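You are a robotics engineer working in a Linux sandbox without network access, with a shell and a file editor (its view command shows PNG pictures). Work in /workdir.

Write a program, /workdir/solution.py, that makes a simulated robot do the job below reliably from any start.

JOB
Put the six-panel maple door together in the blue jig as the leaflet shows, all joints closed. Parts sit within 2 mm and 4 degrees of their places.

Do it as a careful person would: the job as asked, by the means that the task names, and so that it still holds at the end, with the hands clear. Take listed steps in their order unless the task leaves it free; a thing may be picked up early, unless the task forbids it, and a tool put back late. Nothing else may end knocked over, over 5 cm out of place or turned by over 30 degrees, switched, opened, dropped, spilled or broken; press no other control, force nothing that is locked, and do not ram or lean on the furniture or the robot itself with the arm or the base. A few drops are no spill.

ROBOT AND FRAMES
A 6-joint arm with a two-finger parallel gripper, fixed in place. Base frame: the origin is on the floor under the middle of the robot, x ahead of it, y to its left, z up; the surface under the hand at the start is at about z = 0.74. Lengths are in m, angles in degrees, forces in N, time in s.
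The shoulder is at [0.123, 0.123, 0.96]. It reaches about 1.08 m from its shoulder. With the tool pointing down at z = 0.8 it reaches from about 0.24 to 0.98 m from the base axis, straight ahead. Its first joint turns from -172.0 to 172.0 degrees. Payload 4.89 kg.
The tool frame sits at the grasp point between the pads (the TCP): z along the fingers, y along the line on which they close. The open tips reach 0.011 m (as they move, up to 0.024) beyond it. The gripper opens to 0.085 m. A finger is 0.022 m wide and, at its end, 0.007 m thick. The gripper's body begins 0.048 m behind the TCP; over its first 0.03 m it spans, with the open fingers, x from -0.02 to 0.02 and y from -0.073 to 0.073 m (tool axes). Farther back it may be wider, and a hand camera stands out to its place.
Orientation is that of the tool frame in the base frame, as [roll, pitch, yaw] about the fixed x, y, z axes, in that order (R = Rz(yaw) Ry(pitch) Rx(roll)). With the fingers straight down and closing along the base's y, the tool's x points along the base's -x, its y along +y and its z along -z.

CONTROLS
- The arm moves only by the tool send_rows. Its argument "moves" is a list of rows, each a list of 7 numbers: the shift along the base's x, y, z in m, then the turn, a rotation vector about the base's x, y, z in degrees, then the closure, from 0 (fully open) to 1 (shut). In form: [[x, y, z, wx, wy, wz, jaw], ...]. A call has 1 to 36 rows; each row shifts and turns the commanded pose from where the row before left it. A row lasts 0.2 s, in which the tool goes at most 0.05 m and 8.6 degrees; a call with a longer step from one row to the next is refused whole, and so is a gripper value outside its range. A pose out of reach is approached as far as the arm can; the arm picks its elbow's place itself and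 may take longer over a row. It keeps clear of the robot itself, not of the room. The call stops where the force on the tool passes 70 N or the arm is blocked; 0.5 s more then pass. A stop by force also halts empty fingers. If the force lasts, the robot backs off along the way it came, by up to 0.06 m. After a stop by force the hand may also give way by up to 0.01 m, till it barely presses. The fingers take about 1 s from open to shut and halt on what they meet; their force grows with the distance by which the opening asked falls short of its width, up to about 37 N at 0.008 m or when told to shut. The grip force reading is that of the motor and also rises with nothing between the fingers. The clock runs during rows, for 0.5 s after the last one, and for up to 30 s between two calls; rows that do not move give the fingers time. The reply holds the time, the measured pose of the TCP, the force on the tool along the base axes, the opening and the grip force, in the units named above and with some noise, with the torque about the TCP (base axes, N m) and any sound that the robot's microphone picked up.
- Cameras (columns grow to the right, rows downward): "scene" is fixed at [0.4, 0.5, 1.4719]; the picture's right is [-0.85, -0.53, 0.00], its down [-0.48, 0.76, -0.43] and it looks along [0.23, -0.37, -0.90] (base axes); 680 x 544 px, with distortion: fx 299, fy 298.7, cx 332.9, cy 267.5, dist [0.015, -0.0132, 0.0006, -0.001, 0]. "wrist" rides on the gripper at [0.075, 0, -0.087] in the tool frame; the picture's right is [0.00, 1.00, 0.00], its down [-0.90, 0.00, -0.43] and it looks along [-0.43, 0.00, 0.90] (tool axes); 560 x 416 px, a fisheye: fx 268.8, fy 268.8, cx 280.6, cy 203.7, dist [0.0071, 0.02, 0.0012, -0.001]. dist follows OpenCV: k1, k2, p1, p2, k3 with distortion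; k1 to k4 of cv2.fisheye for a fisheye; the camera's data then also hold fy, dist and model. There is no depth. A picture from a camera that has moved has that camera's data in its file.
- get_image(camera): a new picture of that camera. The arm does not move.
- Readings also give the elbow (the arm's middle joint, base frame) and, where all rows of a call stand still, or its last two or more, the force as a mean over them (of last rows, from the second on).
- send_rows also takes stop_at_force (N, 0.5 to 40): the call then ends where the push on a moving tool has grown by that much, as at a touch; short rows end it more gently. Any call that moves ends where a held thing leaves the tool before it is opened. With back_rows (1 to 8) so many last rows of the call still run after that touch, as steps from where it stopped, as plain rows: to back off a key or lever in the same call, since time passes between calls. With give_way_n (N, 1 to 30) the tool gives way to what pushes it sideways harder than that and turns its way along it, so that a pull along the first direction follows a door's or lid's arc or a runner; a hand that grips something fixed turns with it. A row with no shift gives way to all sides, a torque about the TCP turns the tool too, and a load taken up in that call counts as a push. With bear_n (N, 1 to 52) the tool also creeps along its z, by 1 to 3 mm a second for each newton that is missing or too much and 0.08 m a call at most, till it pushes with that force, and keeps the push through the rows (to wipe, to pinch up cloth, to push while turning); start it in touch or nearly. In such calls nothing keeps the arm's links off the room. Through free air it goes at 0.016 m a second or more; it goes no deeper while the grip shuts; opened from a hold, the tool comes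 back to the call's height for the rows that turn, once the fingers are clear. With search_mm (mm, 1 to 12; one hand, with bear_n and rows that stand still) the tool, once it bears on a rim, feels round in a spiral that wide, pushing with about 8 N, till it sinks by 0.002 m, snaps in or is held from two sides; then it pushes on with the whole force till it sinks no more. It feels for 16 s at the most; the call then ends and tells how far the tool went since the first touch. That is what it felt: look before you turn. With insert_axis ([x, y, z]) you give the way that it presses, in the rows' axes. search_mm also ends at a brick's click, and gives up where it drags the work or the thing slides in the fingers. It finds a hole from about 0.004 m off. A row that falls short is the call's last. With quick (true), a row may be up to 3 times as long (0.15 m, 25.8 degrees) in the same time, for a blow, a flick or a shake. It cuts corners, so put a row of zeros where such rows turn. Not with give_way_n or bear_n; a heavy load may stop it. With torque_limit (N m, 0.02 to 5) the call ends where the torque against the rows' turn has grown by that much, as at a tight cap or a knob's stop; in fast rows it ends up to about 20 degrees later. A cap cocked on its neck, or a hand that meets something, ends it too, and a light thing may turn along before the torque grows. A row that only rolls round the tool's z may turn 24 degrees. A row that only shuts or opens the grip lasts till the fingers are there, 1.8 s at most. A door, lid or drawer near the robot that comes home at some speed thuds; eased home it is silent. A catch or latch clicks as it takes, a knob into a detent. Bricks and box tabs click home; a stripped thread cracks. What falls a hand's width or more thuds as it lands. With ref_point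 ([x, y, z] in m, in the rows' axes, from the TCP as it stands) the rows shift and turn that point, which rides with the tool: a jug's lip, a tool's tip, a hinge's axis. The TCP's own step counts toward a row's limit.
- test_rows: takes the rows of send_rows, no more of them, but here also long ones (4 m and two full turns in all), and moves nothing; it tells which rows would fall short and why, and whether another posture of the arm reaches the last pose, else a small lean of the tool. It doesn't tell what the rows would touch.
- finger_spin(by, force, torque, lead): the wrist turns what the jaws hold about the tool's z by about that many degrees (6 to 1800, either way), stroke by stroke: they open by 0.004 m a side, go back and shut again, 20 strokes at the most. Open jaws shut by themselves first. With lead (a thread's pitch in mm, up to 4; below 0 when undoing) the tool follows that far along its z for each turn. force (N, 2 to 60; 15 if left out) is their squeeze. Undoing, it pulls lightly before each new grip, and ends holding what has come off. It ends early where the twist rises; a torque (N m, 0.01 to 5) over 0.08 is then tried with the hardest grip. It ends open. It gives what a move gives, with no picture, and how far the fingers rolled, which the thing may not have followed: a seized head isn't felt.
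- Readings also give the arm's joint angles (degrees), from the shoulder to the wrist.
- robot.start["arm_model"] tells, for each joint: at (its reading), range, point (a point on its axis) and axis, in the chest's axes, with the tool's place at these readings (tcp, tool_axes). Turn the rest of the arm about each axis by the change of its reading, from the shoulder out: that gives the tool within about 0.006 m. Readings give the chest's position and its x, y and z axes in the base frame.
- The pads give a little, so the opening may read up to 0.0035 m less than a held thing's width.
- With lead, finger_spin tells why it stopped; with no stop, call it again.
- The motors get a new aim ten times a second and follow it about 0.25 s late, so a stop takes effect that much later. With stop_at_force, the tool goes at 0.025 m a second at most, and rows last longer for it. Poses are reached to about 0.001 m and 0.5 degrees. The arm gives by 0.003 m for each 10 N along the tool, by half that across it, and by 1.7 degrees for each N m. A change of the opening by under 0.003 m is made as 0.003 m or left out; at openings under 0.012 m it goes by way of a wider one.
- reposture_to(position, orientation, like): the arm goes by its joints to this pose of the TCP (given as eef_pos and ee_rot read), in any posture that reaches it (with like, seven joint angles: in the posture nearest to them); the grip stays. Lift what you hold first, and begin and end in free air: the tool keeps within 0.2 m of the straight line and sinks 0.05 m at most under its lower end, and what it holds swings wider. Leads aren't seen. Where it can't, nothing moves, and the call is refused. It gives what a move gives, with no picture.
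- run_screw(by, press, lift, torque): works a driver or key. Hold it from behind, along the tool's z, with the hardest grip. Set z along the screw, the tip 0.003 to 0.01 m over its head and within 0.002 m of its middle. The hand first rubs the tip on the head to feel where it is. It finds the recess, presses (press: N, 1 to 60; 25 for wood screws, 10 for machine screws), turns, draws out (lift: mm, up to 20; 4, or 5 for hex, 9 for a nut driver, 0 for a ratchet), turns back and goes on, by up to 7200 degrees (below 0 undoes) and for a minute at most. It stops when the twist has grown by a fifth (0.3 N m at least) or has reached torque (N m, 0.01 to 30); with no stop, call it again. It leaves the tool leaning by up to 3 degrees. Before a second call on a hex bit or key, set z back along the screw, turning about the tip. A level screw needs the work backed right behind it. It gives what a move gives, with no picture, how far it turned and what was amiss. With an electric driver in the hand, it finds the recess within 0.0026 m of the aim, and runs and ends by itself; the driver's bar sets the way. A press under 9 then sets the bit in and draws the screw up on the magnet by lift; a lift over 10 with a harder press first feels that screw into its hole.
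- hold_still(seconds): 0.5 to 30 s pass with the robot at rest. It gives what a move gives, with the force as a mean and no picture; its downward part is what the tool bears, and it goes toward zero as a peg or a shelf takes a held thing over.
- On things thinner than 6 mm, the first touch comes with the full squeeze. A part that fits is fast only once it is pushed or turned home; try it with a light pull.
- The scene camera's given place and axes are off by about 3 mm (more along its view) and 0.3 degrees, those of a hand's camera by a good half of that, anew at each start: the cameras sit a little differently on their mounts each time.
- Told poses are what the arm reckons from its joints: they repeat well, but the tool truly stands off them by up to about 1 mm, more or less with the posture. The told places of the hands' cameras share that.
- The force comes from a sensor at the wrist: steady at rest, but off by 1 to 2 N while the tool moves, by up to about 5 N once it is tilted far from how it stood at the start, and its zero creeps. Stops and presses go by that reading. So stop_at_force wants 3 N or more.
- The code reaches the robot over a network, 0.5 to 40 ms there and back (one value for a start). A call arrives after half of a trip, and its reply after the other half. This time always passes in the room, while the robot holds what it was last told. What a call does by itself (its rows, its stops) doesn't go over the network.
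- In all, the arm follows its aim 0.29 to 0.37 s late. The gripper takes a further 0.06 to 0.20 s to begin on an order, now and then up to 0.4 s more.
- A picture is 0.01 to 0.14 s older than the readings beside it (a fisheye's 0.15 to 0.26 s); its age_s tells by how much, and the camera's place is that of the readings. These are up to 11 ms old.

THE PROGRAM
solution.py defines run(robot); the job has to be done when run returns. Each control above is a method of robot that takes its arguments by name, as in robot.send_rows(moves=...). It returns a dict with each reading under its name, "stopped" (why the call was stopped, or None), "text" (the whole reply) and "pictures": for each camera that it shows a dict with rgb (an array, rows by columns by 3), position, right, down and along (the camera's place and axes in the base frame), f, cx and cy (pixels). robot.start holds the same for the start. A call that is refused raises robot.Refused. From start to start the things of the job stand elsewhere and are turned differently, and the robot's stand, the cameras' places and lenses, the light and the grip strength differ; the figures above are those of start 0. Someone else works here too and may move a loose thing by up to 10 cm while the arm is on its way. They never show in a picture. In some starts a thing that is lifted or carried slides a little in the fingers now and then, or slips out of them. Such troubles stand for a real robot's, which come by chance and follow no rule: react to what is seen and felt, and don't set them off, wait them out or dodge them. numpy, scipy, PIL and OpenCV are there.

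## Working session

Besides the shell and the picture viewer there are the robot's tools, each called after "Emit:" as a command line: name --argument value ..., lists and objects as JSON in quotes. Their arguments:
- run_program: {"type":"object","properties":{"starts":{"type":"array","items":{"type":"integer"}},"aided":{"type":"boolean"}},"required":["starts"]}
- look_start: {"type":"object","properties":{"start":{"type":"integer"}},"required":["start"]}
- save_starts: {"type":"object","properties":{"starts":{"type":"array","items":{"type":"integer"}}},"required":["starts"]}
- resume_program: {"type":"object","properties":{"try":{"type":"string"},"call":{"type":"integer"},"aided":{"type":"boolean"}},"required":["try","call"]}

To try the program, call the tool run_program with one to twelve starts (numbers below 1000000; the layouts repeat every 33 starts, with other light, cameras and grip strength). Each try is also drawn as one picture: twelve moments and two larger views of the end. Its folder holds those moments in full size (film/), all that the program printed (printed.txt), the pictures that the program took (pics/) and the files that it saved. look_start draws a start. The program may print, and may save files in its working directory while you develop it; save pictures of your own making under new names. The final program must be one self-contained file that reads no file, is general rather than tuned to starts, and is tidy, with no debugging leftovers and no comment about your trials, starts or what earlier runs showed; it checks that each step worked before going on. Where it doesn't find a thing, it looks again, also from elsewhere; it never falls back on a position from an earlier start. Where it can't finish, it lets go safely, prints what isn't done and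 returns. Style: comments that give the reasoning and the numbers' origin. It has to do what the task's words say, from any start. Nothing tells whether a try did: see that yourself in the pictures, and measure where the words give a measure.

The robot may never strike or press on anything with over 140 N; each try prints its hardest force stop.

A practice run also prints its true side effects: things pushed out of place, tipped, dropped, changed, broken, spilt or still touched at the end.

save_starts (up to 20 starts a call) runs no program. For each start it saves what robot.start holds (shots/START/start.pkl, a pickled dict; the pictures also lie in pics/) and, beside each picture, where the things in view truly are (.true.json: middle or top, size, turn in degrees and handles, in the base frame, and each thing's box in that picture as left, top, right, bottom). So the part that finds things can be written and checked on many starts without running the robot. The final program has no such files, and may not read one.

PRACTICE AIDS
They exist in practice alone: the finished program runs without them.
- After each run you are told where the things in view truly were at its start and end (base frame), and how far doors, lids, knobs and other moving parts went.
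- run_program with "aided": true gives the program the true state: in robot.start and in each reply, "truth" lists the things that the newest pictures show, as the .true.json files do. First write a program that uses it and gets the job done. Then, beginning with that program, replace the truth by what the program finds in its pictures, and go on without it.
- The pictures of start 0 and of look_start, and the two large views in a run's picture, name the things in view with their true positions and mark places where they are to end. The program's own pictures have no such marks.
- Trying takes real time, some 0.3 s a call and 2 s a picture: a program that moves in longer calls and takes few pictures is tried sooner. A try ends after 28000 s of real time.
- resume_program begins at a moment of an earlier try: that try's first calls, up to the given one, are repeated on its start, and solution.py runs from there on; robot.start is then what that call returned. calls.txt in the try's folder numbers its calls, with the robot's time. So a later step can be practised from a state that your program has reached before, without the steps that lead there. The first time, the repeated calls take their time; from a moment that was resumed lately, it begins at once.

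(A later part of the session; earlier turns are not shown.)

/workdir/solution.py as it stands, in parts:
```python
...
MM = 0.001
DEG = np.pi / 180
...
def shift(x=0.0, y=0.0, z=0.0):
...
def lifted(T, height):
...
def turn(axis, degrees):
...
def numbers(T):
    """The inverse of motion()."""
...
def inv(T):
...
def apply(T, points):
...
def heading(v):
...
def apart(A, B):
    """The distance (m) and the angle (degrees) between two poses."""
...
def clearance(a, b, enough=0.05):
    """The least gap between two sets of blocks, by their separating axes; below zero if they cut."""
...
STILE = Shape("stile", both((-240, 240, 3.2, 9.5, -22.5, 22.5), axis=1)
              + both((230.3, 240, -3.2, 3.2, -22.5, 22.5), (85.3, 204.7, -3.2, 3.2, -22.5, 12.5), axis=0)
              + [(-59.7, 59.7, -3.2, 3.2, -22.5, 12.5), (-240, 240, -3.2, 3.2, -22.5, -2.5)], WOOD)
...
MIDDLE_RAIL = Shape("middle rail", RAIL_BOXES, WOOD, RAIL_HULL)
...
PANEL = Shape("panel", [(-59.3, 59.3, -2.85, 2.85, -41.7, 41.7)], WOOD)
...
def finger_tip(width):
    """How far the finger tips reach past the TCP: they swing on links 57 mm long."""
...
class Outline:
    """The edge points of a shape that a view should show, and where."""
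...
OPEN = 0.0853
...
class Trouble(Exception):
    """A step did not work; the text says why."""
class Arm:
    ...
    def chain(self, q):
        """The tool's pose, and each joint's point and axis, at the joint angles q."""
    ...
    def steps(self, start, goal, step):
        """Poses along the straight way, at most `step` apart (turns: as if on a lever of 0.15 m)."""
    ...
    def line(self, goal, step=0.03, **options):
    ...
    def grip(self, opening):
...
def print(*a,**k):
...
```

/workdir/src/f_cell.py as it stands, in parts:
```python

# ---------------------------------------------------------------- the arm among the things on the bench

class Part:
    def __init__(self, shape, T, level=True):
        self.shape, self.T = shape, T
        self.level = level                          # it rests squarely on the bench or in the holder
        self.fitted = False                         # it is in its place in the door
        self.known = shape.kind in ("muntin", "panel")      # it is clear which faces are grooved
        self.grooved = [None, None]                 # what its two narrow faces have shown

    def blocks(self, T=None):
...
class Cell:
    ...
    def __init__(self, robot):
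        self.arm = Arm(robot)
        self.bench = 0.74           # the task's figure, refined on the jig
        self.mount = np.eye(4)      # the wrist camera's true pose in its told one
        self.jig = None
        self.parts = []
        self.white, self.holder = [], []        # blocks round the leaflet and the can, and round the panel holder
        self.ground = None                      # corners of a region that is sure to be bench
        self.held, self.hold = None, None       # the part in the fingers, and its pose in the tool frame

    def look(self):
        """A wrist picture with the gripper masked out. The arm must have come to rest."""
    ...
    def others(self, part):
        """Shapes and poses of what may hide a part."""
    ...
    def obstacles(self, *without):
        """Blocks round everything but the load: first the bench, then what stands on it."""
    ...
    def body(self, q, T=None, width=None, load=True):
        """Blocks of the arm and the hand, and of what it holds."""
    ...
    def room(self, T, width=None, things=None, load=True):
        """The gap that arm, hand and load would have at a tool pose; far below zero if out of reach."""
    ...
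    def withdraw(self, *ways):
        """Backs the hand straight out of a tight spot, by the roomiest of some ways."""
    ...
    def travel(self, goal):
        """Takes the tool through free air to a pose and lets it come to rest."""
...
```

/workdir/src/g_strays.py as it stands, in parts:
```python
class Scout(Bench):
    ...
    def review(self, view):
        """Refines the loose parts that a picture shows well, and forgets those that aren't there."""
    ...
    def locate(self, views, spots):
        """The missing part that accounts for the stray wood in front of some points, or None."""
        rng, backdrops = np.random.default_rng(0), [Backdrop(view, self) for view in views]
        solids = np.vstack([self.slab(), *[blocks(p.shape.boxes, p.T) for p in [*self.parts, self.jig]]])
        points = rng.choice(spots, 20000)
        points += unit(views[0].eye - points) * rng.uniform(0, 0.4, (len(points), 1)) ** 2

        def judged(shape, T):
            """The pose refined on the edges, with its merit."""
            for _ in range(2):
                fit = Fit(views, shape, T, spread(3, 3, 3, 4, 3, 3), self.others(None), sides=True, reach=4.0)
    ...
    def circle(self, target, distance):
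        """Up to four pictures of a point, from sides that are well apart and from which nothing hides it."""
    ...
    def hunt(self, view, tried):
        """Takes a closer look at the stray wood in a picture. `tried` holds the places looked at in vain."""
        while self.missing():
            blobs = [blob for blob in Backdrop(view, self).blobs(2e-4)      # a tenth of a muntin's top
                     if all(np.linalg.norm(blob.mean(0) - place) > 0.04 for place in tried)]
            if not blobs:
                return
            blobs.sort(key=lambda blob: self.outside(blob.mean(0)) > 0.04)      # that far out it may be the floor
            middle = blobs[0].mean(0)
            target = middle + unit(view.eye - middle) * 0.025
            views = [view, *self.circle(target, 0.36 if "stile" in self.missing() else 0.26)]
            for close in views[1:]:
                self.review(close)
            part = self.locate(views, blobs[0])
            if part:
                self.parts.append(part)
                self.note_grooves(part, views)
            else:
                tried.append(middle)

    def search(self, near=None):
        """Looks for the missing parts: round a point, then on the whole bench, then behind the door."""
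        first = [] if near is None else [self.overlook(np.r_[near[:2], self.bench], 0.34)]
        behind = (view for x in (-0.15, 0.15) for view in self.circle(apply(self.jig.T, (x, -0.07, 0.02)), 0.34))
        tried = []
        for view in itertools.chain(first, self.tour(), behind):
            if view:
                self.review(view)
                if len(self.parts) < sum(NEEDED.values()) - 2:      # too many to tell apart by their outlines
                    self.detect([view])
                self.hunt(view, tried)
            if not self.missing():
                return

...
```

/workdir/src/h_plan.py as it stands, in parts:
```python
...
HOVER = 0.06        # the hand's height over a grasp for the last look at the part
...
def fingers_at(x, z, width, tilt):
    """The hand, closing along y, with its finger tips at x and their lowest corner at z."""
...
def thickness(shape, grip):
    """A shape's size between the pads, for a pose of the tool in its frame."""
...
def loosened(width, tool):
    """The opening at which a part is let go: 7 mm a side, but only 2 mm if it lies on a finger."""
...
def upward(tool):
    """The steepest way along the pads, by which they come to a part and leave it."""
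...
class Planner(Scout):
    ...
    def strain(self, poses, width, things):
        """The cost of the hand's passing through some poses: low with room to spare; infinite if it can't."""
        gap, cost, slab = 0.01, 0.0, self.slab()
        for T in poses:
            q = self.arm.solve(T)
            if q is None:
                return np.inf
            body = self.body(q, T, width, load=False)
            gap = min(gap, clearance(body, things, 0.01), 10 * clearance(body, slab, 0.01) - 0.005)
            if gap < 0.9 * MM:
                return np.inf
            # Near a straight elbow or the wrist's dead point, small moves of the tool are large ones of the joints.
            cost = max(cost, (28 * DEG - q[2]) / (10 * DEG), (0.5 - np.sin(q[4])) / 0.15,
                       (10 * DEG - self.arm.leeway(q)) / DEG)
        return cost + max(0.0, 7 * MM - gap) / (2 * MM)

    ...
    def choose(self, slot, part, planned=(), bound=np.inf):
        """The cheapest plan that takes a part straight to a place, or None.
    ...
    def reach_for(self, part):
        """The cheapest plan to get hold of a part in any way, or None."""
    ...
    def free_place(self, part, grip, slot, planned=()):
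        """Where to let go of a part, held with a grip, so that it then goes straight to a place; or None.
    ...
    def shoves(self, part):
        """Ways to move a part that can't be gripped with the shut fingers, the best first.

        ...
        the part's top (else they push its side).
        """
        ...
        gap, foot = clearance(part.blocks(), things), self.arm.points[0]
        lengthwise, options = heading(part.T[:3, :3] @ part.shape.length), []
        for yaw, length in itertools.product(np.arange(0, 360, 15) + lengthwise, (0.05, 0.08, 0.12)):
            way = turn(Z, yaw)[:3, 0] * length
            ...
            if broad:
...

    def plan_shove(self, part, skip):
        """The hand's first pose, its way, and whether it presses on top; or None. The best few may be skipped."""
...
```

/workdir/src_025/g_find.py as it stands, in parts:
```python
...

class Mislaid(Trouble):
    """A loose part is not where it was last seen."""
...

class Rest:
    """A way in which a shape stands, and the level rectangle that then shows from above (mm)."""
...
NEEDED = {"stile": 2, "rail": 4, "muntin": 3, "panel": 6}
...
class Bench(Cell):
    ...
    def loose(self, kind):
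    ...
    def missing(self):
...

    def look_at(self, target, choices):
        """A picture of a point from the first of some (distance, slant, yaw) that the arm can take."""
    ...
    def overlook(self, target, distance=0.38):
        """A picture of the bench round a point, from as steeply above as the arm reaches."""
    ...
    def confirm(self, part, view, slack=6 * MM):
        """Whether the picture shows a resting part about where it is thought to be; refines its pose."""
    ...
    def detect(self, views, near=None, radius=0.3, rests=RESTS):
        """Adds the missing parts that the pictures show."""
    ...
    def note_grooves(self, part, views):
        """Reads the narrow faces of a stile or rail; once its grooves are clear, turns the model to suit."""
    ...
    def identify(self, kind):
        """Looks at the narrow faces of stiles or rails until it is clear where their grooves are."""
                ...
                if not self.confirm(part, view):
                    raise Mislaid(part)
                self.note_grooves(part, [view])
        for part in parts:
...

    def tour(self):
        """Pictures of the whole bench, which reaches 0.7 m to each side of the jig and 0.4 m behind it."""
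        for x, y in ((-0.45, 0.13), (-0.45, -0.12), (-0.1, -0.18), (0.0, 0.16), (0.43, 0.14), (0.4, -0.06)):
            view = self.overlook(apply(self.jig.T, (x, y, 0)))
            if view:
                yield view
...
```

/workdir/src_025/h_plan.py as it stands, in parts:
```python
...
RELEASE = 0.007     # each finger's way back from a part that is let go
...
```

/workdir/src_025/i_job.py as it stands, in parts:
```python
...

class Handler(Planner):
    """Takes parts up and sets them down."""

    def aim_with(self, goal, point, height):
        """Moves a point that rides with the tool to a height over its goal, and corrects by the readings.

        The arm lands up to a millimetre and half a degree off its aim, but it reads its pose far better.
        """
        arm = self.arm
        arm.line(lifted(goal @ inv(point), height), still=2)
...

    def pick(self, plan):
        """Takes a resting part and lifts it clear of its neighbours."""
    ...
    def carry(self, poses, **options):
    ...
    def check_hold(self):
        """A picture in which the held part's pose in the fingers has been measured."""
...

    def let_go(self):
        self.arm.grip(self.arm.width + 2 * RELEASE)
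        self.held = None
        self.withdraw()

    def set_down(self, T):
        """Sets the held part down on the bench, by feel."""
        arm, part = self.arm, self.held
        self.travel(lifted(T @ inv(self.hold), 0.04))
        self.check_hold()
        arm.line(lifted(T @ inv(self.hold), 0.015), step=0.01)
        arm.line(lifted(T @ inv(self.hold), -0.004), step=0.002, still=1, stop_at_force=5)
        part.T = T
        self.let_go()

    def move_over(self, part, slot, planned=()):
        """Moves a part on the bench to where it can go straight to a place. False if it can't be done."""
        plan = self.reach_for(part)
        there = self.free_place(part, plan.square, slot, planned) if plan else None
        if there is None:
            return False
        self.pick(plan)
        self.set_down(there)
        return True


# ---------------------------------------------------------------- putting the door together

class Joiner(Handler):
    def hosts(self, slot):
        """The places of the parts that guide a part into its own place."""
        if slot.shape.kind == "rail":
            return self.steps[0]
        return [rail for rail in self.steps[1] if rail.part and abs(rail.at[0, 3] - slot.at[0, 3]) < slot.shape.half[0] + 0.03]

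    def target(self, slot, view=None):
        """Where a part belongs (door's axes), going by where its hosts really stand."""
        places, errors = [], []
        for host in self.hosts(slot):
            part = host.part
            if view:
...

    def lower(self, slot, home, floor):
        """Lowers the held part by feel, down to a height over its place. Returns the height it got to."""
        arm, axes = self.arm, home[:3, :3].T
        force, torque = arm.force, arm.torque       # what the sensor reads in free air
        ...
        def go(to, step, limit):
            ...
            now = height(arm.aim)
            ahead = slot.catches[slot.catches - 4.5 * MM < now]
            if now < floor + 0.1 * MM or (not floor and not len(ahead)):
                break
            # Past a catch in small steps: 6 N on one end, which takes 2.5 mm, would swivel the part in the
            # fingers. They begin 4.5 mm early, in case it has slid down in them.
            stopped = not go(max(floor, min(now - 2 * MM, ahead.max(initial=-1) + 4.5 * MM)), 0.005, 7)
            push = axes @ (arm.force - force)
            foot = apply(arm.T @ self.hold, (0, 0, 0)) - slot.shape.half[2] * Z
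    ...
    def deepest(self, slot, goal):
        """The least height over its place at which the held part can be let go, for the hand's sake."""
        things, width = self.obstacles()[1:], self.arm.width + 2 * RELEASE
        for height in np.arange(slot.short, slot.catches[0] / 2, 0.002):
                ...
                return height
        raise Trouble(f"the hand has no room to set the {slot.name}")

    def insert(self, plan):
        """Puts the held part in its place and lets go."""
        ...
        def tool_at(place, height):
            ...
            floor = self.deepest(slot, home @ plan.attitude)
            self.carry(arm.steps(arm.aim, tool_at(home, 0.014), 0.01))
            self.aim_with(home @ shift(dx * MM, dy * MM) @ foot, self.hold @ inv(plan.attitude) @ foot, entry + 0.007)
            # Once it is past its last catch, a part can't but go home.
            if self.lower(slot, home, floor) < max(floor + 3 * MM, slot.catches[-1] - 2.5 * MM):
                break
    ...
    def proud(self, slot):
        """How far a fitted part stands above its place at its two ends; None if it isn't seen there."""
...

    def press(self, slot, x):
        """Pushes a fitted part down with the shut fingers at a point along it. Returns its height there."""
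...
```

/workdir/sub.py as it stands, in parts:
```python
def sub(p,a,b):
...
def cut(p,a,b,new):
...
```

```bash
cd /workdir && for f in dev/common.py dev/trace.py dev/drop.py dev/e5.py dev/e7.py dev/r.py build.py res.sh log.sh sub.py t_plan4.py t_stray.py t_drop.py; do echo "#### $f"; cat $f; done; ls runs view | head -80
```

```text
#### dev/common.py
import pickle, json, time, os, sys
np.set_printoptions(precision=2, suppress=True, linewidth=170)
def show(T): return f"{np.round(T[:3,3]*1e3,1)}"
def diff(A,B):
    v=numbers(inv(A)@B); return f"{np.round(v[:3]*1e3,2)}{np.round(v[3:]/DEG,2)}"
def draw(view,name,items,scale=2):
    im=cv2.resize(view.rgb.astype(np.uint8)[:,:,::-1],None,fx=scale,fy=scale,interpolation=cv2.INTER_CUBIC)
    for shape,T,others,sides in items:
        o=Outline(view,shape,T,others,sides)
        for p in o.uv: cv2.circle(im,tuple(int(round(x)) for x in (p+0.5)*scale-0.5),1,(0,255,0),-1)
    cv2.imwrite(name,im)
def save(cell,name):
    r=cell.arm.robot; cell.arm.robot=None
    d=dict(cell.__dict__); d['arm']=dict(cell.arm.__dict__); d['arm'].pop('reply')
    ps=[cell.jig]+cell.parts
    d['held']=ps.index(cell.held) if cell.held else None
    d['parts']=[{**p.__dict__,'shape':p.shape.name} for p in ps]; d.pop('jig')
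    d={k:v for k,v in d.items() if k not in ('views',)}
    pickle.dump(d,open(name+'.pkl','wb')); cell.arm.robot=r
    print('SAVED',name,'clock',cell.arm.reply['clock'])
def restore(robot,path,cls=None):
    d=pickle.load(open(path,'rb')); c=object.__new__(cls or Cell); c.__dict__.update(d)
    c.arm=object.__new__(Arm); c.arm.__dict__.update(d['arm']); c.arm.robot=robot
    S={s.name:s for s in globals().values() if isinstance(s,Shape)}
    ps=[]
    for x in d['parts']:
        p=Part(S[x['shape']],x['T']); p.__dict__.update({**x,'shape':p.shape}); ps.append(p)
    c.jig,c.parts=ps[0],ps[1:]; c.held=None if d['held'] is None else ps[d['held']]
    if 'eef_pos' in robot.start: c.arm.read(robot.start)
    return c
def seed(cell,n,jig):
    S={'maple stile':STILE,'end rail':END_RAIL,'middle rail':MIDDLE_RAIL,'door panel':PANEL,'maple muntin':MUNTIN}
    for t in json.load(open(f'/workdir/shots/{n}/pics/000_scene.true.json'))['things']:
        if t['name'] in S: cell.parts.append(Part(S[t['name']],shift(*t['centre'])@turn(Z,t['yaw'])@turn(X,t['tilt'])))
    cell.jig=Part(JIG,shift(*jig,0.74)@turn(Z,90))
def state(a,tag,ref=None):
    print(tag,diff(ref,a.T) if ref is not None else show(a.T),'F',a.force,'Tq',a.torque,'w',round(a.width*1e3,1),a.stopped or '', 't',a.reply['clock'])
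import builtins
_LOG=open('trace.txt','w',buffering=1)
def print(*a,**k):
    builtins.print(*a,file=_LOG,**k)
    if a and isinstance(a[0],str) and not a[0].startswith((' ','==','CHECKPOINT')): builtins.print(*a,**k)
#### dev/trace.py
_send=Arm.send; _look=Cell.look; _fit=Fit.__init__; _conf=Bench.confirm
CELL=[None]; LAST=[None]; NCALL=[0]; VERB=[1]
def who(k=2):
    import inspect as I
    names=[f.function for f in I.stack()[k:k+5]]
    return '<'.join(n for n in names if n not in ('line','send','run','<module>','grip','wrap','look_at','<genexpr>'))[:30]
class Counter:
    def __init__(s,r): s.r=r; s.start=r.start; s.Refused=r.Refused
    def __getattr__(s,k):
        f=getattr(s.r,k)
        def g(**kw):
            NCALL[0]+=1; r=f(**kw); LAST[0]=r
            if k=='get_image' and 'truth' in r: print(f'   [{NCALL[0]}] TRUTH',json.dumps([[t['name'],t['centre'],t['yaw'],t['tilt']] for t in r['truth']]))
            if k!='get_image' and r.get('stopped') and 'as was asked' not in r['stopped']: print(f'   [{NCALL[0]}] TEXT',r['text'][:700].replace('\n',' | '))
            return r
        return g
def send(self,poses,still=0,**o):
    goal=poses[-1] if poses else self.aim
    ok=_send(self,poses,still,**o); c=CELL[0]; w=who()
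    if VERB[0] and (not w.startswith(('travel','settle')) or not ok or VERB[0]>1):
        D=c.jig.T if c and c.jig else np.eye(4); s=''
        R=D[:3,:3].T
        if c and c.held is not None and c.jig: s=f' part {diff(D,self.T@c.hold)}' if abs((self.T@c.hold)[2,2])>2 else f' part {np.round(apply(inv(D),(self.T@c.hold)[:3,3])*1e3,1)}'
        print(f'   [{NCALL[0]}] {w} err {np.round(R@(self.T[:3,3]-goal[:3,3])*1e3,1)}{s} F {np.round(R@self.force,1)} Tq {np.round(R@self.torque,2)} w {self.width*1e3:.1f} {self.stopped or ""}',self.reply.get('sound') or '')
    return ok
Arm.send=send
def fit(self,views,shape,T,prior,others=(),sides=False,reach=3.0,within=9.0,frame=None):
    _fit(self,views,shape,T,prior,others,sides,reach,within,frame); w=who()
    if VERB[0] and 'detect' not in w and 'review' not in w:
        print(f'   [{NCALL[0]}] fit {w} {shape.name} {diff(T,self.T)} sup {self.support:.2f} n {self.count} sc {self.score:.2f} sig {np.round(self.sigma[:3]*1e3,1)}{np.round(self.sigma[3:]/DEG,1)}')
        if w.startswith('proud'): draw(views[0],f'z{NCALL[0]:03d}_{w.split("<")[0]}.png',[(shape,self.T,others,sides)])
Fit.__init__=fit
def checkpoint(c,name):
    r=c.arm.robot; c.arm.robot=None; rep=c.arm.reply; c.arm.reply=None
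    class P(pickle.Pickler):
        def persistent_id(s,o):
            if isinstance(o,Shape): return ('shape',o.name)
            if isinstance(o,type) and o.__name__ in ('Part','Slot','Arm','Plan','Joiner'): return ('class',o.__name__)
    def enc(o,memo):
        if isinstance(o,Shape): return ('@shape',o.name)
        if isinstance(o,(Part,Slot,Arm,Plan,Cell)):
            if id(o) in memo: return ('@ref',id(o))
            memo.add(id(o)); return ('@obj',id(o),type(o).__name__,{k:enc(v,memo) for k,v in o.__dict__.items()})
        if isinstance(o,list): return [enc(v,memo) for v in o]
        return o
    pickle.dump((NCALL[0],enc(c,set())),open(name+'.pkl','wb')); c.arm.robot=r; c.arm.reply=rep
    print('CHECKPOINT',name,'call',NCALL[0],'clock',rep['clock'])
def revive(robot,path):
    n,d=pickle.load(open(path,'rb')); NCALL[0]=n; memo={}
    S={s.name:s for s in globals().values() if isinstance(s,Shape)}
    def dec(o):
        if isinstance(o,tuple) and o and isinstance(o[0],str):
            if o[0]=='@shape': return S[o[1]]
            if o[0]=='@ref': return memo[o[1]]
            if o[0]=='@obj':
                x=memo[o[1]]=object.__new__(globals()[o[2]]); x.__dict__.update({k:dec(v) for k,v in o[3].items()}); return x
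        if isinstance(o,list): return [dec(v) for v in o]
        return o
    c=dec(d)
    for a,b in zip(sum(c.steps,[]),sum(leaflet(),[])): a.__dict__.update({k:v for k,v in b.__dict__.items() if k not in ('part','attitude')})
    c.arm.robot=Counter(robot); CELL[0]=c
    if 'eef_pos' in robot.start: c.arm.read(robot.start)
    return c
def begin(robot):
    c=Joiner(Counter(robot)); CELL[0]=c; return c

def look(self):
    v=_look(self); r=LAST[0]
    if 'truth' in r:
        for p in self.parts:
            ts=[t for t in r['truth'] if t['name'].split()[-1]==p.shape.kind]
            if p is self.held and ts:
                t=min(ts,key=lambda t:np.linalg.norm(np.array(t['centre'])-p.T[:3,3]))
                print(f'   [{NCALL[0]}] held truth-mine (door)',np.round(self.jig.T[:3,:3].T@(np.array(t['centre'])-p.T[:3,3])*1e3,1),t['yaw'],t['tilt'])
        for t in r['truth']:
            ps=[p for p in self.parts if p.shape.kind==t['name'].split()[-1]]
            if ps and not self.missing():
                d=min((np.array(t['centre'])-p.T[:3,3] for p in ps),key=np.linalg.norm)
                if np.linalg.norm(d)>0.004: print(f'   [{NCALL[0]}] OFF',t['name'],t['centre'],t['yaw'],t['tilt'],np.round(d*1e3))
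    return v
Cell.look=look

_ch=Handler.check_hold
def check_hold(self):
    old=self.hold; v=_ch(self); p=self.held; r=LAST[0]
    ts=[t for t in r.get('truth',[]) if t['name'].split()[-1]==p.shape.kind]
    t=min(ts,key=lambda t:np.linalg.norm(np.array(t['centre'])-p.T[:3,3])) if ts else None
    pickle.dump(dict(rgb=v.rgb.astype(np.uint8),view={k:x for k,x in v.__dict__.items() if k not in ('rgb','smooth')},hold=old,shape=p.shape.name,others=[(s.name,T) for s,T in self.others(p)],truth=t,jig=self.jig.T),open(f'h{NCALL[0]:03d}.pkl','wb'))
    print(f'   [{NCALL[0]}] HOLD {p.shape.name} change',diff(old,self.hold),'after',np.round(self.jig.T[:3,:3].T@(np.array(t['centre'])-p.T[:3,3])*1e3,1) if t else '')
    draw(v,f'z{NCALL[0]:03d}_hold.png',[(p.shape,p.T,self.others(p),True)])
    return v
Handler.check_hold=check_hold
#### dev/drop.py
class Dropped(Exception): pass
FUSE=[None]; RNG=[None]; RAISE=[False]
_cget=Counter.__getattr__
def cget(s,k):
    g=_cget(s,k)
    if k!='send_rows': return g
    def h(moves,**o):
        if FUSE[0] is None or moves[0][6]<1:
            return g(moves=moves,**o)
        n=int(FUSE[0]/0.2)
        if n>=len(moves):
            FUSE[0]=max(0,FUSE[0]-0.2*len(moves)-0.6); return g(moves=moves,**o)
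        FUSE[0]=None; jaw=max(0,1-(CELL[0].arm.width+0.006)/OPEN)
        rows=[list(m) for m in moves[:n+2]]
        for m in rows[n:]: m[6]=jaw
        g(moves=rows)
        r=dict(g(moves=[[0,0,0,0,0,0,1]])); r['stopped']='the held thing left the tool'
        print(f'   [{NCALL[0]}] DROP',CELL[0].held.shape.name,'at',r['eef_pos'])
        if RAISE[0]: CELL[0].arm.read(r); CELL[0].arm.aim=CELL[0].arm.T; raise Dropped()
        return r
    return h
Counter.__getattr__=cget
_carry=Handler.carry; ARM=[None]
def carry(self,poses,**o):
    if ARM[0] is not None and who(2).startswith('pick'): FUSE[0],ARM[0]=ARM[0],None
    _carry(self,poses,**o)
Handler.carry=carry
#### dev/e5.py
def go_on(c):
    for i,slot in enumerate(s for step in c.steps for s in step):
        if slot.part: continue
        checkpoint(c,f'c{i}'); print('==',slot.name)
        if i==1: c.keep_at(c.fetch_muntins)
        c.keep_at(c.put_in,slot)
    print('DONE')
def guarded(f):
    try: f()
    except Exception as e:
        import traceback; traceback.print_exc(file=_LOG); print('FAILED',repr(e),'at call',NCALL[0])
def run(robot):
    def f():
        c=begin(robot); c.survey(); print('   missing',c.missing(),'mount',diff(np.eye(4),c.mount),show(c.jig.T))
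        go_on(c)
    guarded(f)
#### dev/e7.py
_ch2=Handler.check_hold
def ch2(self):
    v=_ch2(self); self.arm.robot.get_image(camera='scene'); return v
Handler.check_hold=ch2
def drop_one(c,slot,k):
    r=c.arm.robot; before=r.get_image(camera='scene')['truth']
    plan=c.prepare(slot); ARM[0]=RNG[0].uniform(1.4,8.5); t=ARM[0]
    try:
        c.pick(plan); c.insert(plan); FUSE[0]=None; return
    except Dropped: pass
    except Trouble as e:
        FUSE[0]=None; print('real trouble',e)
        if c.arm.width>0.003: raise
    part=c.held; c.held=None; c.parts.remove(part); part.T=c.arm.T@c.hold
    r.hold_still(seconds=1); c.withdraw()
    views=[]; n0=NCALL[0]
    v=c.overlook(np.r_[part.T[:2,3],c.bench],0.34); views.append(NCALL[0])
    now=LAST[0]['truth']+r.get_image(camera='scene')['truth']
    new=[x for x in now if x['name'].split()[-1]==part.shape.kind and min(np.linalg.norm(np.subtract(x['centre'],y['centre'])) for y in before)>0.003]
    print('  LANDED',part.shape.name,f't {t:.1f} from',np.round(apply(inv(c.jig.T),part.T[:3,3])*1e3),[(np.round(apply(inv(c.jig.T),x['centre'])*1e3).tolist(),x['yaw'],x['tilt'],x['foot_top_z']) for x in new[:1]])
    if new:
        x=new[0]; at=np.array(x['centre']); toward=heading(c.arm.points[0]-at)
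        for yaw in (toward+50,toward-50):
            if c.look_at(at,[(0.26,s,yaw+d) for d in (0,20,-20) for s in (35,45,25)]): views.append(NCALL[0])
    checkpoint(c,f'd{k}'); pickle.dump(dict(views=views,shape=part.shape.name,T=part.T,new=new),open(f'e{k}.pkl','wb'))
    if new:
        h=part.shape.half.max()
        c.keep_off.append(blocks([(-0.02,0.02),(-0.02,0.02),(x['foot_top_z'][0],x['foot_top_z'][1])],shift(at[0],at[1],0)))
def run(robot):
    def f():
        seed=int(abs(sum(robot.start['eef_pos']))*1e4); RNG[0]=np.random.default_rng(seed); RAISE[0]=True
        c=begin(robot); c.survey(); print('   missing',c.missing(),'mount',diff(np.eye(4),c.mount),show(c.jig.T))
        c.arm.robot.get_image(camera='scene'); checkpoint(c,'c0')
        slots=sum(c.steps,[]); group=seed%3
        c.keep_at(c.put_in,slots[0]); c.keep_at(c.fetch_muntins)
        if group:
            for s in slots[1:5]: c.keep_at(c.put_in,s)
        if group==2:
            for s in slots[5:8]: c.keep_at(c.put_in,s)
        Bench.missing=lambda self:[]
        for k,s in enumerate([slots[1:5]+slots[8:11],slots[5:11],slots[8:]][group]):
            try: drop_one(c,s,k)
            except Trouble as e:
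                print('skip',e)
                if c.held: return
                c.withdraw()
    guarded(f)
#### dev/r.py
def run(robot):
    c=revive(robot,'/workdir/runs/019_start0/c12.pkl'); go_on(c)
#### build.py
import sys,glob
parts=sorted(glob.glob('/workdir/src/[a-y]_*.py'))
src=''.join(open(p).read() for p in parts)
if len(sys.argv)>1:
    for n in ['common','trace']+sys.argv[1:]: src+='\n\n'+open(f'/workdir/dev/{n}.py').read()
compile(src,'solution','exec')
open('/workdir/solution.py','w').write(src); print(len(src.splitlines()),'lines')
#### res.sh
#!/bin/bash
# usage: res.sh RUN CHECKPOINT : builds a solution that goes on from that checkpoint, prints the call number
cat > /workdir/dev/r.py <<EOT
def run(robot):
    c=revive(robot,'/workdir/runs/$1/$2.pkl'); guarded(lambda: go_on(c))
EOT
cd /workdir; python3 build.py e5 r; grep "CHECKPOINT $2 " runs/$1/trace.txt
#### log.sh
#!/bin/bash
# usage: log.sh RUN FROM [TO]
sed -n "/$2/,/${3:-DONE}/p" /workdir/runs/$1/trace.txt | sed 's/<put_in//; s/<keep_at//; s/<go_on//; s/rest_fit<confirm<//; s/stopped in row.*as was asked.*/STOP/; s/ sig .*//' | grep -v "sup 0.00 n 0" | grep -v "] TRUTH" | cut -c1-190
#### sub.py
def sub(p,a,b):
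    s=open(p).read(); assert s.count(a)==1,(p,s.count(a),a); open(p,'w').write(s.replace(a,b))
def cut(p,a,b,new):
    s=open(p).read(); i=s.index(a); j=s.index(b,i) if b else len(s); open(p,'w').write(s[:i]+new+s[j:])
#### t_plan4.py
from t_stray import *
states=pickle.load(open('view/states.pkl','rb'))
def mk():
  for name,c,e,vs in drops():
    if name not in states or (len(sys.argv)>1 and name not in sys.argv[1:]): continue
    upgrade(c); s,T,l=states[name]; part=Part(S[s],T,l); c.parts.append(part); part.known=True
    if S[s].kind!=S[e['shape']].kind: continue
    slots=sum(c.steps,[]); slot=[x for x in slots if not x.part and x.shape is part.shape][0]
    for x in slots[:slots.index(slot)]:
        if not x.part and (len(slots)>0):
            x.attitude=x.attitudes[0]; x.part=Part(x.shape,c.jig.T@x.at@x.attitude); x.part.fitted=True
            loose=[p for p in c.loose(x.shape.kind) if p is not part]
            if loose: c.parts.remove(loose[0])
            c.parts.append(x.part)
    yield name,c,part,slot
if __name__=='__main__':
  for name,c,part,slot in mk():
    D=inv(c.jig.T); t0=time.time()
    print(name,slot.name,np.round(apply(D,part.T[:3,3])*1e3),np.round(part.T[2,:3],2),end=' ')
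    p=c.choose(slot,part)
    if p: print(f'DIRECT {p.cost:.1f} open {p.opening*1e3:.0f}',f'{time.time()-t0:.0f}s'); continue
    p=c.reach_for(part); print(f'{time.time()-t0:.0f}s',end=' ')
    if p:
        T=c.free_place(part,p.square,slot); print(f'REGRIP {p.cost:.1f}',T if T is None else (np.round(apply(D,T[:3,3])*1e3),np.round(T[2,:3],2)),f'{time.time()-t0:.0f}s',end=' ')
        if T is not None: print(); continue
    s=c.plan_shove(part,0)
    print('SHOVE',s if s is None else (np.round(D[:3,:3]@s[0][:3,2],2),np.round(D[:3,:3]@s[1]*1e3),s[2]),f'{time.time()-t0:.0f}s')
#### t_stray.py
from t_drop import *
S={s.name:s for s in list(globals().values()) if isinstance(s,Shape)}
def upgrade(c):
    c.white=[k for k in c.keep_off if k[0,5]>0.06 and k[0,3]>0.05]; c.holder=[k for k in c.keep_off if abs(k[0,3]-0.046)<1e-6]; c.ground=c.ground[:,0].astype(float)
    for p in c.parts+[c.jig]: p.level=True
def wire(im,v,shape,T,col):
    for box in shape.hull:
        cs=np.array(list(itertools.product(*box)))
        for i,j in itertools.combinations(range(8),2):
            if (cs[i]!=cs[j]).sum()==1:
                uv=v.project(apply(T,np.linspace(cs[i],cs[j],8))); cv2.polylines(im,[np.round(uv*16).astype(np.int32)],False,col,1,cv2.LINE_AA,4)
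def crop(v,shape,T,items,size=230):
    im=np.clip(v.rgb[:,:,::-1]*1.15,0,255).astype(np.uint8).copy()
    for X_,col in items: wire(im,v,shape,X_,col)
    u=v.project(T[:3,3]); h=110 if shape is not STILE else 200
    im=cv2.copyMakeBorder(im,300,300,300,300,0); u=np.clip(u,0,[560,416]).astype(int)+300
    return cv2.resize(im[u[1]-h:u[1]+h,u[0]-h:u[0]+h],(size,size),interpolation=cv2.INTER_AREA)
if __name__=='__main__':
  tiles=[]; prev={}; states={}
  for name,c,e,vs in drops():
    if name=='33_2' or (len(sys.argv)>1 and name[:2] not in sys.argv[1:]): continue
    upgrade(c); old=prev.setdefault(name[:2],[]); c.parts+=old
    t0=time.time(); shape=S[e['shape']]; true=np.array(e['new'][0]['centre']) if e['new'] else None
    for v in vs: c.review(v)
    if name[:2]=='33' and name!='33_1': c.missing=lambda:[shape.kind]
    blobs=Backdrop(vs[0],c).blobs(2e-4)
    if true is not None and name[:2]!='38': blobs.sort(key=lambda b:np.linalg.norm(b-true,axis=1).min()>0.08)
    part=c.locate(vs,blobs[0]) if blobs else None
    print(name,shape.name,len(vs),c.missing(),'blobs',[len(b) for b in blobs],f'{time.time()-t0:.0f}s',end=' ')
    if part is None: print('NONE',true if true is None else np.round(apply(inv(c.jig.T),true)*1e3)); continue
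    f=Fit(vs,part.shape,part.T,spread(.1,.1,.1,.1,.1,.1),c.others(None),sides=True)
    print(part.shape.kind,'err',np.round((part.T[:3,3]-true)*1e3,1) if true is not None else '',f'sup {f.support:.2f} sc {f.score:.2f} n {f.count} up',np.round(part.T[2,:3],2),e['new'][0]['tilt'] if e['new'] else '','level' if part.level else '')
    old.append(part); states[name]=(part.shape.name,part.T,part.level)
    t=np.hstack([crop(v,part.shape,part.T,[(part.T,(0,255,0))],155) for v in (vs*3)[:3]]); cv2.putText(t,name,(3,12),0,0.45,(255,255,255)); tiles.append(t)
  while len(tiles)%4: tiles.append(0*tiles[0])
  cv2.imwrite('view/a.png',np.vstack([np.hstack(tiles[i:i+4]) for i in range(0,len(tiles),4)]))
  if len(sys.argv)==1: pickle.dump(states,open('view/states.pkl','wb'))
#### t_drop.py
from lib import *
exec(open('dev/common.py').read().split('import builtins')[0])
_src=open('dev/trace.py').read(); exec(_src[_src.index('def revive'):_src.index('def begin')]); NCALL=[0]; CELL=[None]
Counter=lambda r:r
class Nobody: start={}
def mask_hand(v,width):
    hand = np.zeros(v.valid.shape, np.uint8)
    for points in hand_outline(width):
        cv2.fillConvexPoly(hand, cv2.convexHull(v.project(apply(v.tool, points)).astype(np.int32)), 1)
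    v.valid[cv2.dilate(hand, np.ones((9, 9))) > 0] = 0
def drops(pat='runs/024_*/e?.pkl'):
    for f in sorted(glob.glob(pat)):
        run=f.split('/')[1]; k=f[-5]; e=pickle.load(open(f,'rb'))
        c=revive(Nobody(),f'runs/{run}/d{k}.pkl'); vs=[]
        for n in e['views']:
            try: v=getview(run,n,c.mount)
            except ValueError: continue
            mask_hand(v,0.0); vs.append(v)
        yield run[9:]+'_'+k,c,e,vs
if __name__=='__main__':
    for name,c,e,vs in drops():
        for i,v in enumerate(vs): cv2.imwrite(f'view/d_{name}_{i}.png',v.rgb.astype(np.uint8)[:,:,::-1])
        print(name,e['shape'],len(vs),end='; ')
runs:
002_start1
003_start0
004_start0
005_start0
006_start0
007_start1
008_start0
009_start0
009_start1
009_start13
009_start14
009_start17
009_start19
009_start2
009_start3
009_start4
009_start5
009_start8
009_start9
010_start0
011_start0
012_start0
013_start0
014_start0
015_start1
015_start14
015_start17
015_start19
015_start2
015_start3
015_start4
015_start9
016_start0
017_start13
017_start17
017_start19
017_start41
017_start8
017_start9
018_start0
019_start0
020_start0
021_start1
021_start2
021_start3
021_start4
021_start5
021_start6
022_start1
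022_start10
022_start11
022_start12
022_start14
022_start15
022_start16
022_start4
022_start5
022_start7
023_start0
023_start10
023_start11
023_start12
023_start14
023_start15
023_start16
023_start2
023_start3
023_start5
023_start6
023_start7
024_start33
024_start35
024_start36
024_start38
024_start39
024_start40
024_start43
024_start44
024_start45
```

```bash
cd /workdir && cp -r src src_026 && python3 - <<'EOF'
from sub import *
# ---- finding: forget a part instead of a special exception
cut('src/g_find.py','class Mislaid(Trouble):','class Rest:','')
sub('src/g_find.py','''    def look_at(self, target, choices):''','''    def forget(self, part):
        """Takes a part off the list; the search for it will begin where it was."""
        self.parts.remove(part)
        self.last_seen = part.T[:3, 3]

    def look_at(self, target, choices):''')
sub('src/g_find.py','''                    raise Mislaid(part)
''','''                    self.forget(part)
                    raise Trouble(f"a {kind} is not where it was")
''')
sub('src/g_find.py','''    def tour(self):
        """Pictures of the whole bench, which reaches 0.7 m to each side of the jig and 0.4 m behind it."""
        for x, y in ((-0.45, 0.13), (-0.45, -0.12), (-0.1, -0.18), (0.0, 0.16), (0.43, 0.14), (0.4, -0.06)):
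            view = self.overlook(apply(self.jig.T, (x, y, 0)))
''','''    def tour(self, stray=0.0):
        """Pictures of the whole bench, which reaches 0.7 m to each side of the jig and 0.4 m behind it.

        The places may `stray` by chance, so that a second tour doesn't miss what the first one did.
        """
        for place in ((-0.45, 0.13), (-0.45, -0.12), (-0.1, -0.18), (0.0, 0.16), (0.43, 0.14), (0.4, -0.06)):
            view = self.overlook(apply(self.jig.T, (*place + self.rng.uniform(-stray, stray, 2), 0)))
''')
sub('src/f_cell.py','''        self.held, self.hold = None, None       # the part in the fingers, and its pose in the tool frame
''','''        self.last_seen = None                   # where a part that is missing last was
        self.held, self.hold = None, None       # the part in the fingers, and its pose in the tool frame
        self.rng = np.random.default_rng(0)
''')
sub('src/f_cell.py','''        self.fitted = False  ''','''        self.strayed = False                        # it has been moved or has fallen
        self.fitted = False  ''')
sub('src/g_strays.py','''        rng, backdrops = np.random.default_rng(0), [Backdrop''','''        rng, backdrops = self.rng, [Backdrop''')
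sub('src/g_strays.py','''                self.parts.append(part)
                self.note_grooves(part, views)
''','''                part.strayed = True
                self.parts.append(part)
                self.note_grooves(part, views)
''')
cut('src/g_strays.py','    def search(self, near=None):',None,'''    def search(self):
        """Looks for any missing parts: where one last was, then on the whole bench, then behind the door."""
        if not self.missing():
            return
        first = [] if self.last_seen is None else [self.overlook(np.r_[self.last_seen[:2], self.bench], 0.34)]
        behind = (view for x in (-0.15, 0.15) for view in self.circle(apply(self.jig.T, (x, -0.07, 0.02)), 0.34))
        tried = []
        for view in filter(None, itertools.chain(first, self.tour(0.07), behind)):
            self.review(view)
            if len(self.parts) < sum(NEEDED.values()) - 2:      # too many to tell apart by their outlines
                self.detect([view])
            self.hunt(view, tried)
            if not self.missing():
                return
''')
sub('src/h_plan.py','''            gap = min(gap, clearance(body, things, 0.01), 10 * clearance(body, slab, 0.01) - 0.005)
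''','''            # The finger tips may come close to the bench; the links, known to 6 mm, may not.
            gap = min(gap, clearance(body, things, 0.01), 10 * clearance(body, slab, 0.01) - 0.005,
                      clearance(body[:4], slab, 0.016) - 0.006)
''')
sub('src/h_plan.py','''        lengthwise, options = heading(part.T[:3, :3] @ part.shape.length), []
''','''        if gap < -8 * MM:       # it stands in the holder or in a groove
            return []
        lengthwise, options = heading(part.T[:3, :3] @ part.shape.length), []
''')

cut('src/i_job.py','class Handler(Planner):','    def aim_with','''class Handler(Planner):
    """Takes parts up, sets them down, and shoves those that it can't take."""

    def __init__(self, robot):
        super().__init__(robot)
        self.origin, self.first_hold = None, None       # where the held part lay, and how it first sat in the fingers
        self.fumbles, self.shoved = 0, 0                # failed grips, and shoves, since a part last came up

''')
cut('src/i_job.py','    def pick(self, plan):','    def carry(','''    def verify(self, part, view, expected):
        """Makes sure that a picture which shows a part's place shows the part there."""
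        shown = len(Outline(view, part.shape, part.T, self.others(part), sides=not part.level).uv) > 40
        if shown and not self.confirm(part, view):
            self.forget(part)
            raise Trouble(f"a {part.shape.kind} is not where it was")
        way, angle = apart(expected, part.T)
        if way > 6 * MM or angle > 4:
            raise Trouble(f"a {part.shape.kind} has been moved")

    def straddle(self, tool):
        """Gets the fingers round a panel's width, which leaves them only 1 mm a side.

        The hand comes down rolled, with one finger 4 mm beside the panel and the other above it. The
        first pushes the panel along a little, and the second is then sure to clear it.
        """
        def leaning(side, gap=3 * MM, roll=6.0):
            tip = shift(0, side * OPEN / 2, finger_tip(OPEN))
            return tool @ shift(0, side * gap) @ tip @ turn(X, side * roll) @ inv(tip)
        arm, up, things = self.arm, upward(tool), self.obstacles()[1:]
        side = max((-1, 1), key=lambda side: self.room(shift(*up * 0.008) @ leaning(side), things=things))
        arm.line(shift(*up * 0.009) @ leaning(side), step=0.008, still=2)
        arm.line(shift(*up * -0.003) @ leaning(side), step=0.0008, still=1, stop_at_force=3.5)
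        height = (arm.T - leaning(side))[:3, 3] @ up
        if height > 3 * MM:         # it has come down on the panel
            return False
        ways = [leaning(side), leaning(side, -2.5 * MM), leaning(side, -2.5 * MM, 0)]
        return all(arm.line(shift(*up * (height + 0.8 * MM)) @ T, step=0.002, stop_at_force=10) for T in ways)

    def pick(self, plan):
        """Takes a resting part and lifts it clear of its neighbours."""
        arm, part, expected = self.arm, plan.part, plan.part.T
        width = thickness(part.shape, plan.square)

        def over(way):
            return shift(*upward(part.T @ plan.grip) * way) @ part.T @ plan.grip
        self.fumbles += 1
        view = self.overlook(part.T[:3, 3], 0.3) if part.shape is STILE else None
        if view:            # only a look across a stile shows both its ends
            self.verify(part, view, expected)
        arm.grip(plan.opening)
        self.travel(over(HOVER))
        self.verify(part, self.look(), expected)
        arm.line(over(0.03), still=2)
        self.verify(part, self.look(), expected)
        reached = self.straddle(over(0)) if width > 0.08 else arm.line(over(0), step=0.004, still=1, stop_at_force=6)
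        if reached:
            arm.grip(0)
        # The pads give by up to 3.5 mm.
        if not reached or not -3.5 * MM < arm.width - width < 1.5 * MM + plan.opening / 10:
            arm.grip(plan.opening)
            arm.line(over(HOVER), step=0.015, still=2)
            self.forget(part)
            raise Trouble(f"a {part.shape.kind} could not be gripped")
        # The pads centre the part and square it; along them it stays where it was.
        hold = inv(plan.square)
        hold[[0, 2], 3] += (inv(arm.T) @ part.T - inv(plan.grip))[[0, 2], 3]
        hold = turn(Y, numbers(inv(arm.T) @ part.T @ plan.grip)[4] / DEG) @ hold
        self.held, self.origin, self.hold, self.first_hold, arm.least_width = part, part.T, hold, hold, width - 3.5 * MM
        things = self.obstacles()[1:]
        up = max((Z, upward(arm.T)), key=lambda up: min(self.room(shift(*up * way) @ arm.T, things=things) for way in (0.02, HOVER)))
        self.carry([shift(*up * way) @ arm.aim for way in (0.003, 0.008, 0.015, 0.025, 0.04, HOVER)])
        self.fumbles = self.shoved = 0

''')
cut('src/i_job.py','    def let_go(self):','# ------','''    def let_go(self):
        arm = self.arm
        arm.grip(loosened(arm.width, arm.T))
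        self.held = None
        if abs(arm.T[2, 1]) > 0.5:      # a finger is under the part, and must slide out
            self.withdraw(-arm.T[:3, 2])
        else:
            self.withdraw()

    def set_down(self, T):
        """Sets the held part down by feel. Unless it then stands squarely, it has to be found again."""
        arm, part = self.arm, self.held
        self.travel(lifted(T @ inv(self.hold), HOVER))
        self.check_hold()
        arm.line(lifted(T @ inv(self.hold), 0.015), step=0.01)
        arm.line(lifted(T @ inv(self.hold), -0.004), step=0.002, still=1, stop_at_force=5)
        part.T, part.level = T, np.abs(T[2, :3]).max() > 0.9999 and abs((arm.T @ self.hold - T)[2, 3]) < 5 * MM
        self.let_go()
        if not part.level:
            self.forget(part)

    def put_back(self):
        """Empties the fingers after a mishap."""
        arm, part, least = self.arm, self.held, self.arm.least_width
        arm.grip(0)
        if arm.width > least:
            arm.least_width = least
            self.set_down(self.origin)
        else:
            part.T, self.held = arm.T @ self.hold, None
            self.forget(part)
            self.withdraw()

    def move_over(self, part, slot, planned=()):
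        """Moves a part on the bench to where it can go straight to a place. False if it can't be done."""
        plan = self.reach_for(part)
        there = self.free_place(part, plan.square, slot, planned) if plan else None
        if there is None:
            return False
        self.pick(plan)
        self.set_down(there)
        return True

    def shove(self, part):
        """Drags or pushes a part toward open bench with the shut fingers; then it has to be found again."""
        arm, plan = self.arm, self.plan_shove(part, self.shoved * (self.shoved - 1))
        self.fumbles, self.shoved = 0, self.shoved + 1
        if plan is None:
            self.shoved = 0
            self.forget(part)
            raise Trouble(f"the hand can't get at a {part.shape.kind}")
        tool, way, on_top = plan
        arm.grip(0)
        self.travel(lifted(tool, 0.04))
        arm.line(lifted(tool, 0.012), step=0.01)
        arm.line(lifted(tool, -0.008 * on_top), step=0.0015, still=1, stop_at_force=4)
        if on_top:      # the tips grip wood better than the bench does
            arm.line(shift(*way) @ arm.aim, step=0.003, bear_n=4)
        else:
            arm.line(shift(*way + MM * Z) @ arm.aim, step=0.003, stop_at_force=10)
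        arm.aim = arm.T
        self.withdraw()
        self.forget(part)


''')
sub('src/i_job.py','''    def lower(self, slot, home, floor):
        """Lowers the held part by feel, down to a height over its place. Returns the height it got to."""
''','''    def lower(self, slot, home, floor, doubt):
        """Lowers the held part by feel, down to a height over its place. Returns the height it got to.

        It may hang lower in the fingers than is thought, by `doubt`.
        """
''')
sub('src/i_job.py','''            ahead = slot.catches[slot.catches - 4.5 * MM < now]
''','''            ahead = slot.catches[slot.catches - doubt < now]
''')
sub('src/i_job.py','''            # Past a catch in small steps: 6 N on one end, which takes 2.5 mm, would swivel the part in the
            # fingers. They begin 4.5 mm early, in case it has slid down in them.
            stopped = not go(max(floor, min(now - 2 * MM, ahead.max(initial=-1) + 4.5 * MM)), 0.005, 7)
''','''            # Past a catch in small steps: 6 N on one end, which takes 2.5 mm, would swivel the part in the fingers.
            stopped = not go(max(floor, min(now - 2 * MM, ahead.max(initial=-1) + doubt)), 0.005, 7)
''')
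cut('src/i_job.py','        things, width = self.obstacles()[1:], self.arm.width + 2 * RELEASE','        raise Trouble(f"the hand has no room','''        tool, things = goal @ inv(self.hold), self.obstacles()[1:]
        for height in np.arange(*slot.release, 0.002):
            if self.strain([lifted(tool, height)], loosened(self.arm.width, tool), things) < np.inf:
                return height
''')
sub('src/i_job.py','''            self.carry(arm.steps(arm.aim, tool_at(home, 0.014), 0.01))
            self.aim_with(home @ shift(dx * MM, dy * MM) @ foot, self.hold @ inv(plan.attitude) @ foot, entry + 0.007)
            # Once it is past its last catch, a part can't but go home.
            if self.lower(slot, home, floor) <''','''            doubt = 4.5 * MM + min(apart(self.first_hold, self.hold)[0] / 2, 5 * MM)      # more, if it has slid
            self.carry(arm.steps(arm.aim, tool_at(home, 0.014), 0.01))
            self.aim_with(home @ shift(dx * MM, dy * MM) @ foot, self.hold @ inv(plan.attitude) @ foot, entry + doubt + 2.5 * MM)
            # Once it is past its last catch, a part can't but go home.
            if self.lower(slot, home, floor, doubt) <''')
cut('src/i_job.py','    def press(self, slot, x):',None,'''    def press(self, slot, ends):
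        """Pushes a fitted part's higher end down with the shut fingers. Returns the height that they felt."""
        arm, half = self.arm, slot.shape.half
        arm.grip(0)
        things = self.obstacles(slot.part)[1:]
        x = half[0] * (2 * ends.argmax() - 1) * (0.9 if slot.shape is STILE else 0.3)
        for tilt, yaw in itertools.product((0, 15, 30, 40), (90, 0, 180, -90)):
            touch = self.jig.T @ slot.at @ shift(x, 0, half[2]) @ turn(Z, yaw) @ fingers_at(0, 0, 0, tilt)
            if self.strain([lifted(touch, up) for up in (-0.002, 0.02, 0.04)], 0, things) < 4:
                self.travel(lifted(touch, 0.04))
                arm.line(lifted(touch, ends.max() + 0.006), step=0.01)
                arm.line(lifted(touch, -0.009), step=0.0015, still=1, stop_at_force=15)
                height = (arm.T - touch)[2, 3]
                arm.line(lifted(arm.aim, 0.04), step=0.015, still=1)
                return height
        return np.inf

    def inspect(self, slot):
        """Looks whether a part is home, and presses on an end that is not. If that fails, it counts as loose."""
        felt = np.full(2, np.inf)
        for _ in range(4):
            ends = self.proud(slot)
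            if ends is None:
                break
            ends[felt < 0.5 * MM] = 0       # touch is surer than sight
            if ends.max() < 1.5 * MM:
                return
            felt[ends.argmax()] = self.press(slot, ends)
        self.forget(slot.part)
        slot.part = None
        raise Trouble(f"the {slot.name} is not in its place")

    def choices(self, slot):
        """The loose parts that may do for a place, in the order in which to try them."""
        kind = slot.shape.kind
        if not all(p.known for p in self.loose(kind)):
            self.identify(kind)
        parts = [p for p in self.loose(kind) if p.shape is slot.shape or not p.known]
        if slot.shape is STILE:     # one is laid out groove up, the other groove down
            return sorted(parts, key=lambda p: -p.known * p.T[2, 2] * slot.attitudes[0][2, 2])[:1]
        # Strays come first, then the farthest: the fuller the jig, the less the arm can reach past it.
        return sorted(parts, key=lambda p: (not p.known, not p.strayed, -np.linalg.norm(p.T[:3, 3] - self.arm.points[0])))

    def prepare(self, slot):
        """A plan for a place; or None, if a part first had to be moved over."""
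        self.search()
        parts = self.choices(slot)
        # One that lies askew may be on the jig or on another part: it is dealt with at once.
        askew = [p for p in self.parts if not p.fitted and not p.level]
        order = [max(askew, key=lambda p: p.T[2, 3])] if askew else parts
        if not order:
            raise Trouble(f"no {slot.shape.name} is to be seen")
        for part in order if self.fumbles < 3 else []:
            plan = self.choose(slot, part) if part in parts and part.known else None
            if plan:
                return plan
            places = [place for step in self.steps for place in step if not place.part and place.shape.kind == part.shape.kind]
            if (part.strayed or part.shape is not PANEL) and self.move_over(part, slot if part in parts else places[-1]):
                return None
        self.shove(order[0])
        return None

    def fetch_muntins(self):
        """Brings over the muntins that the standing rails would put out of reach."""
        slot, rails = self.steps[3][1], [blocks(MIDDLE_RAIL.hull, self.jig.T @ rail.at) for rail in self.steps[1]]
        self.search()
        for part in self.loose("muntin"):
            if not self.choose(slot, part, rails, bound=4.5):
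                self.move_over(part, slot, rails)

    def put_in(self, slot):
        for _ in range(8):
            plan = None if slot.part else self.prepare(slot)
            if plan:
                self.pick(plan)
                self.insert(plan)
            if slot.part:
                return self.inspect(slot)
        raise Trouble(f"no {slot.shape.name} can be taken")

    def keep_at(self, task, *args):
        """Does a task, starting it afresh with empty fingers after a mishap, until the same one has come six times."""
        mishaps = []
        while True:
            try:
                if self.held:
                    self.put_back()
                return task(*args)
            except Trouble as trouble:
                mishaps.append(str(trouble)[:24])
                if mishaps.count(mishaps[-1]) == 6:
                    raise
                print(f"{trouble}; trying again")

    def build(self):
        self.keep_at(self.survey)
        for step in self.steps:
            if step is self.steps[1]:
                self.keep_at(self.fetch_muntins)
            for slot in step:
                self.keep_at(self.put_in, slot)

    def stand_down(self):
        """Leaves the hand empty and clear of everything."""
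        arm = self.arm
        if self.held:       # it couldn't be put back: it is lowered onto whatever is under it
            arm.least_width = 0.0
            arm.line(lifted(arm.aim, self.bench - arm.aim[2, 3]), step=0.003, stop_at_force=5)
            self.let_go()
        self.withdraw()


def run(robot):
    joiner = Joiner(robot)
    try:
        joiner.build()
        print("The door is together, and each part was seen to be home.")
    except Trouble as trouble:
        print(f"Given up: {trouble}. Not done:", ", ".join(slot.name for step in joiner.steps for slot in step if not slot.part))
    joiner.stand_down()
''')
EOF
python3 build.py && python3 -m pyflakes solution.py 2>/dev/null | head; cat lib.py; python3 - <<'EOF'
import numpy as np
from scipy.spatial.transform import Rotation as R
# sign check for straddle: turning about tool x by side*roll about the tip at y=side*w: the other tip must rise (tool -z)
for side in (-1,1):
    print(side, R.from_rotvec([side*np.radians(6),0,0]).apply([0,-side*0.085,0]))
EOF
```

```text
1961 lines
import glob,sys,json,os,time,pickle
exec(''.join(open(p).read() for p in sorted(glob.glob('/workdir/src/[a-y]_*.py'))))
from tools import load
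np.set_printoptions(precision=3,suppress=True,linewidth=160)
class Fake:
    def __init__(s,n=0): s.start=pickle.load(open(f'/workdir/shots/{n}/start.pkl','rb'))
import re
def picfile(run,n):
    calls=[int(l.split()[0]) for l in open(f'runs/{run}/calls.txt') if 'get_image' in l and l[0].isdigit()]
    files=sorted(glob.glob(f'runs/{run}/pics/*.png'),key=lambda f:int(os.path.basename(f).split('_')[0]))
    return files[calls.index(n)-len(calls)]
def getview(run,n,mount=None):
    v=View(load(picfile(run,n)))
    if mount is not None: v.T=v.told@mount
    v.tool=v.told@inv(CAMERA); return v
def truth(run,n):
    for l in open(f'runs/{run}/trace.txt'):
        if f'[{n}] TRUTH' in l: return json.loads(l.split('TRUTH')[1])
def mount(run):
    l=[l for l in open(f'runs/{run}/trace.txt') if 'mount' in l][0]
    v=[float(x) for x in re.findall(r'-?\d+\.\d*',l.split('mount')[1])][:6]
    return motion(np.r_[np.array(v[:3])*MM,np.array(v[3:])*DEG])
-1 [ 0.          0.08453436 -0.00888492]
1 [ 0.         -0.08453436 -0.00888492]
```

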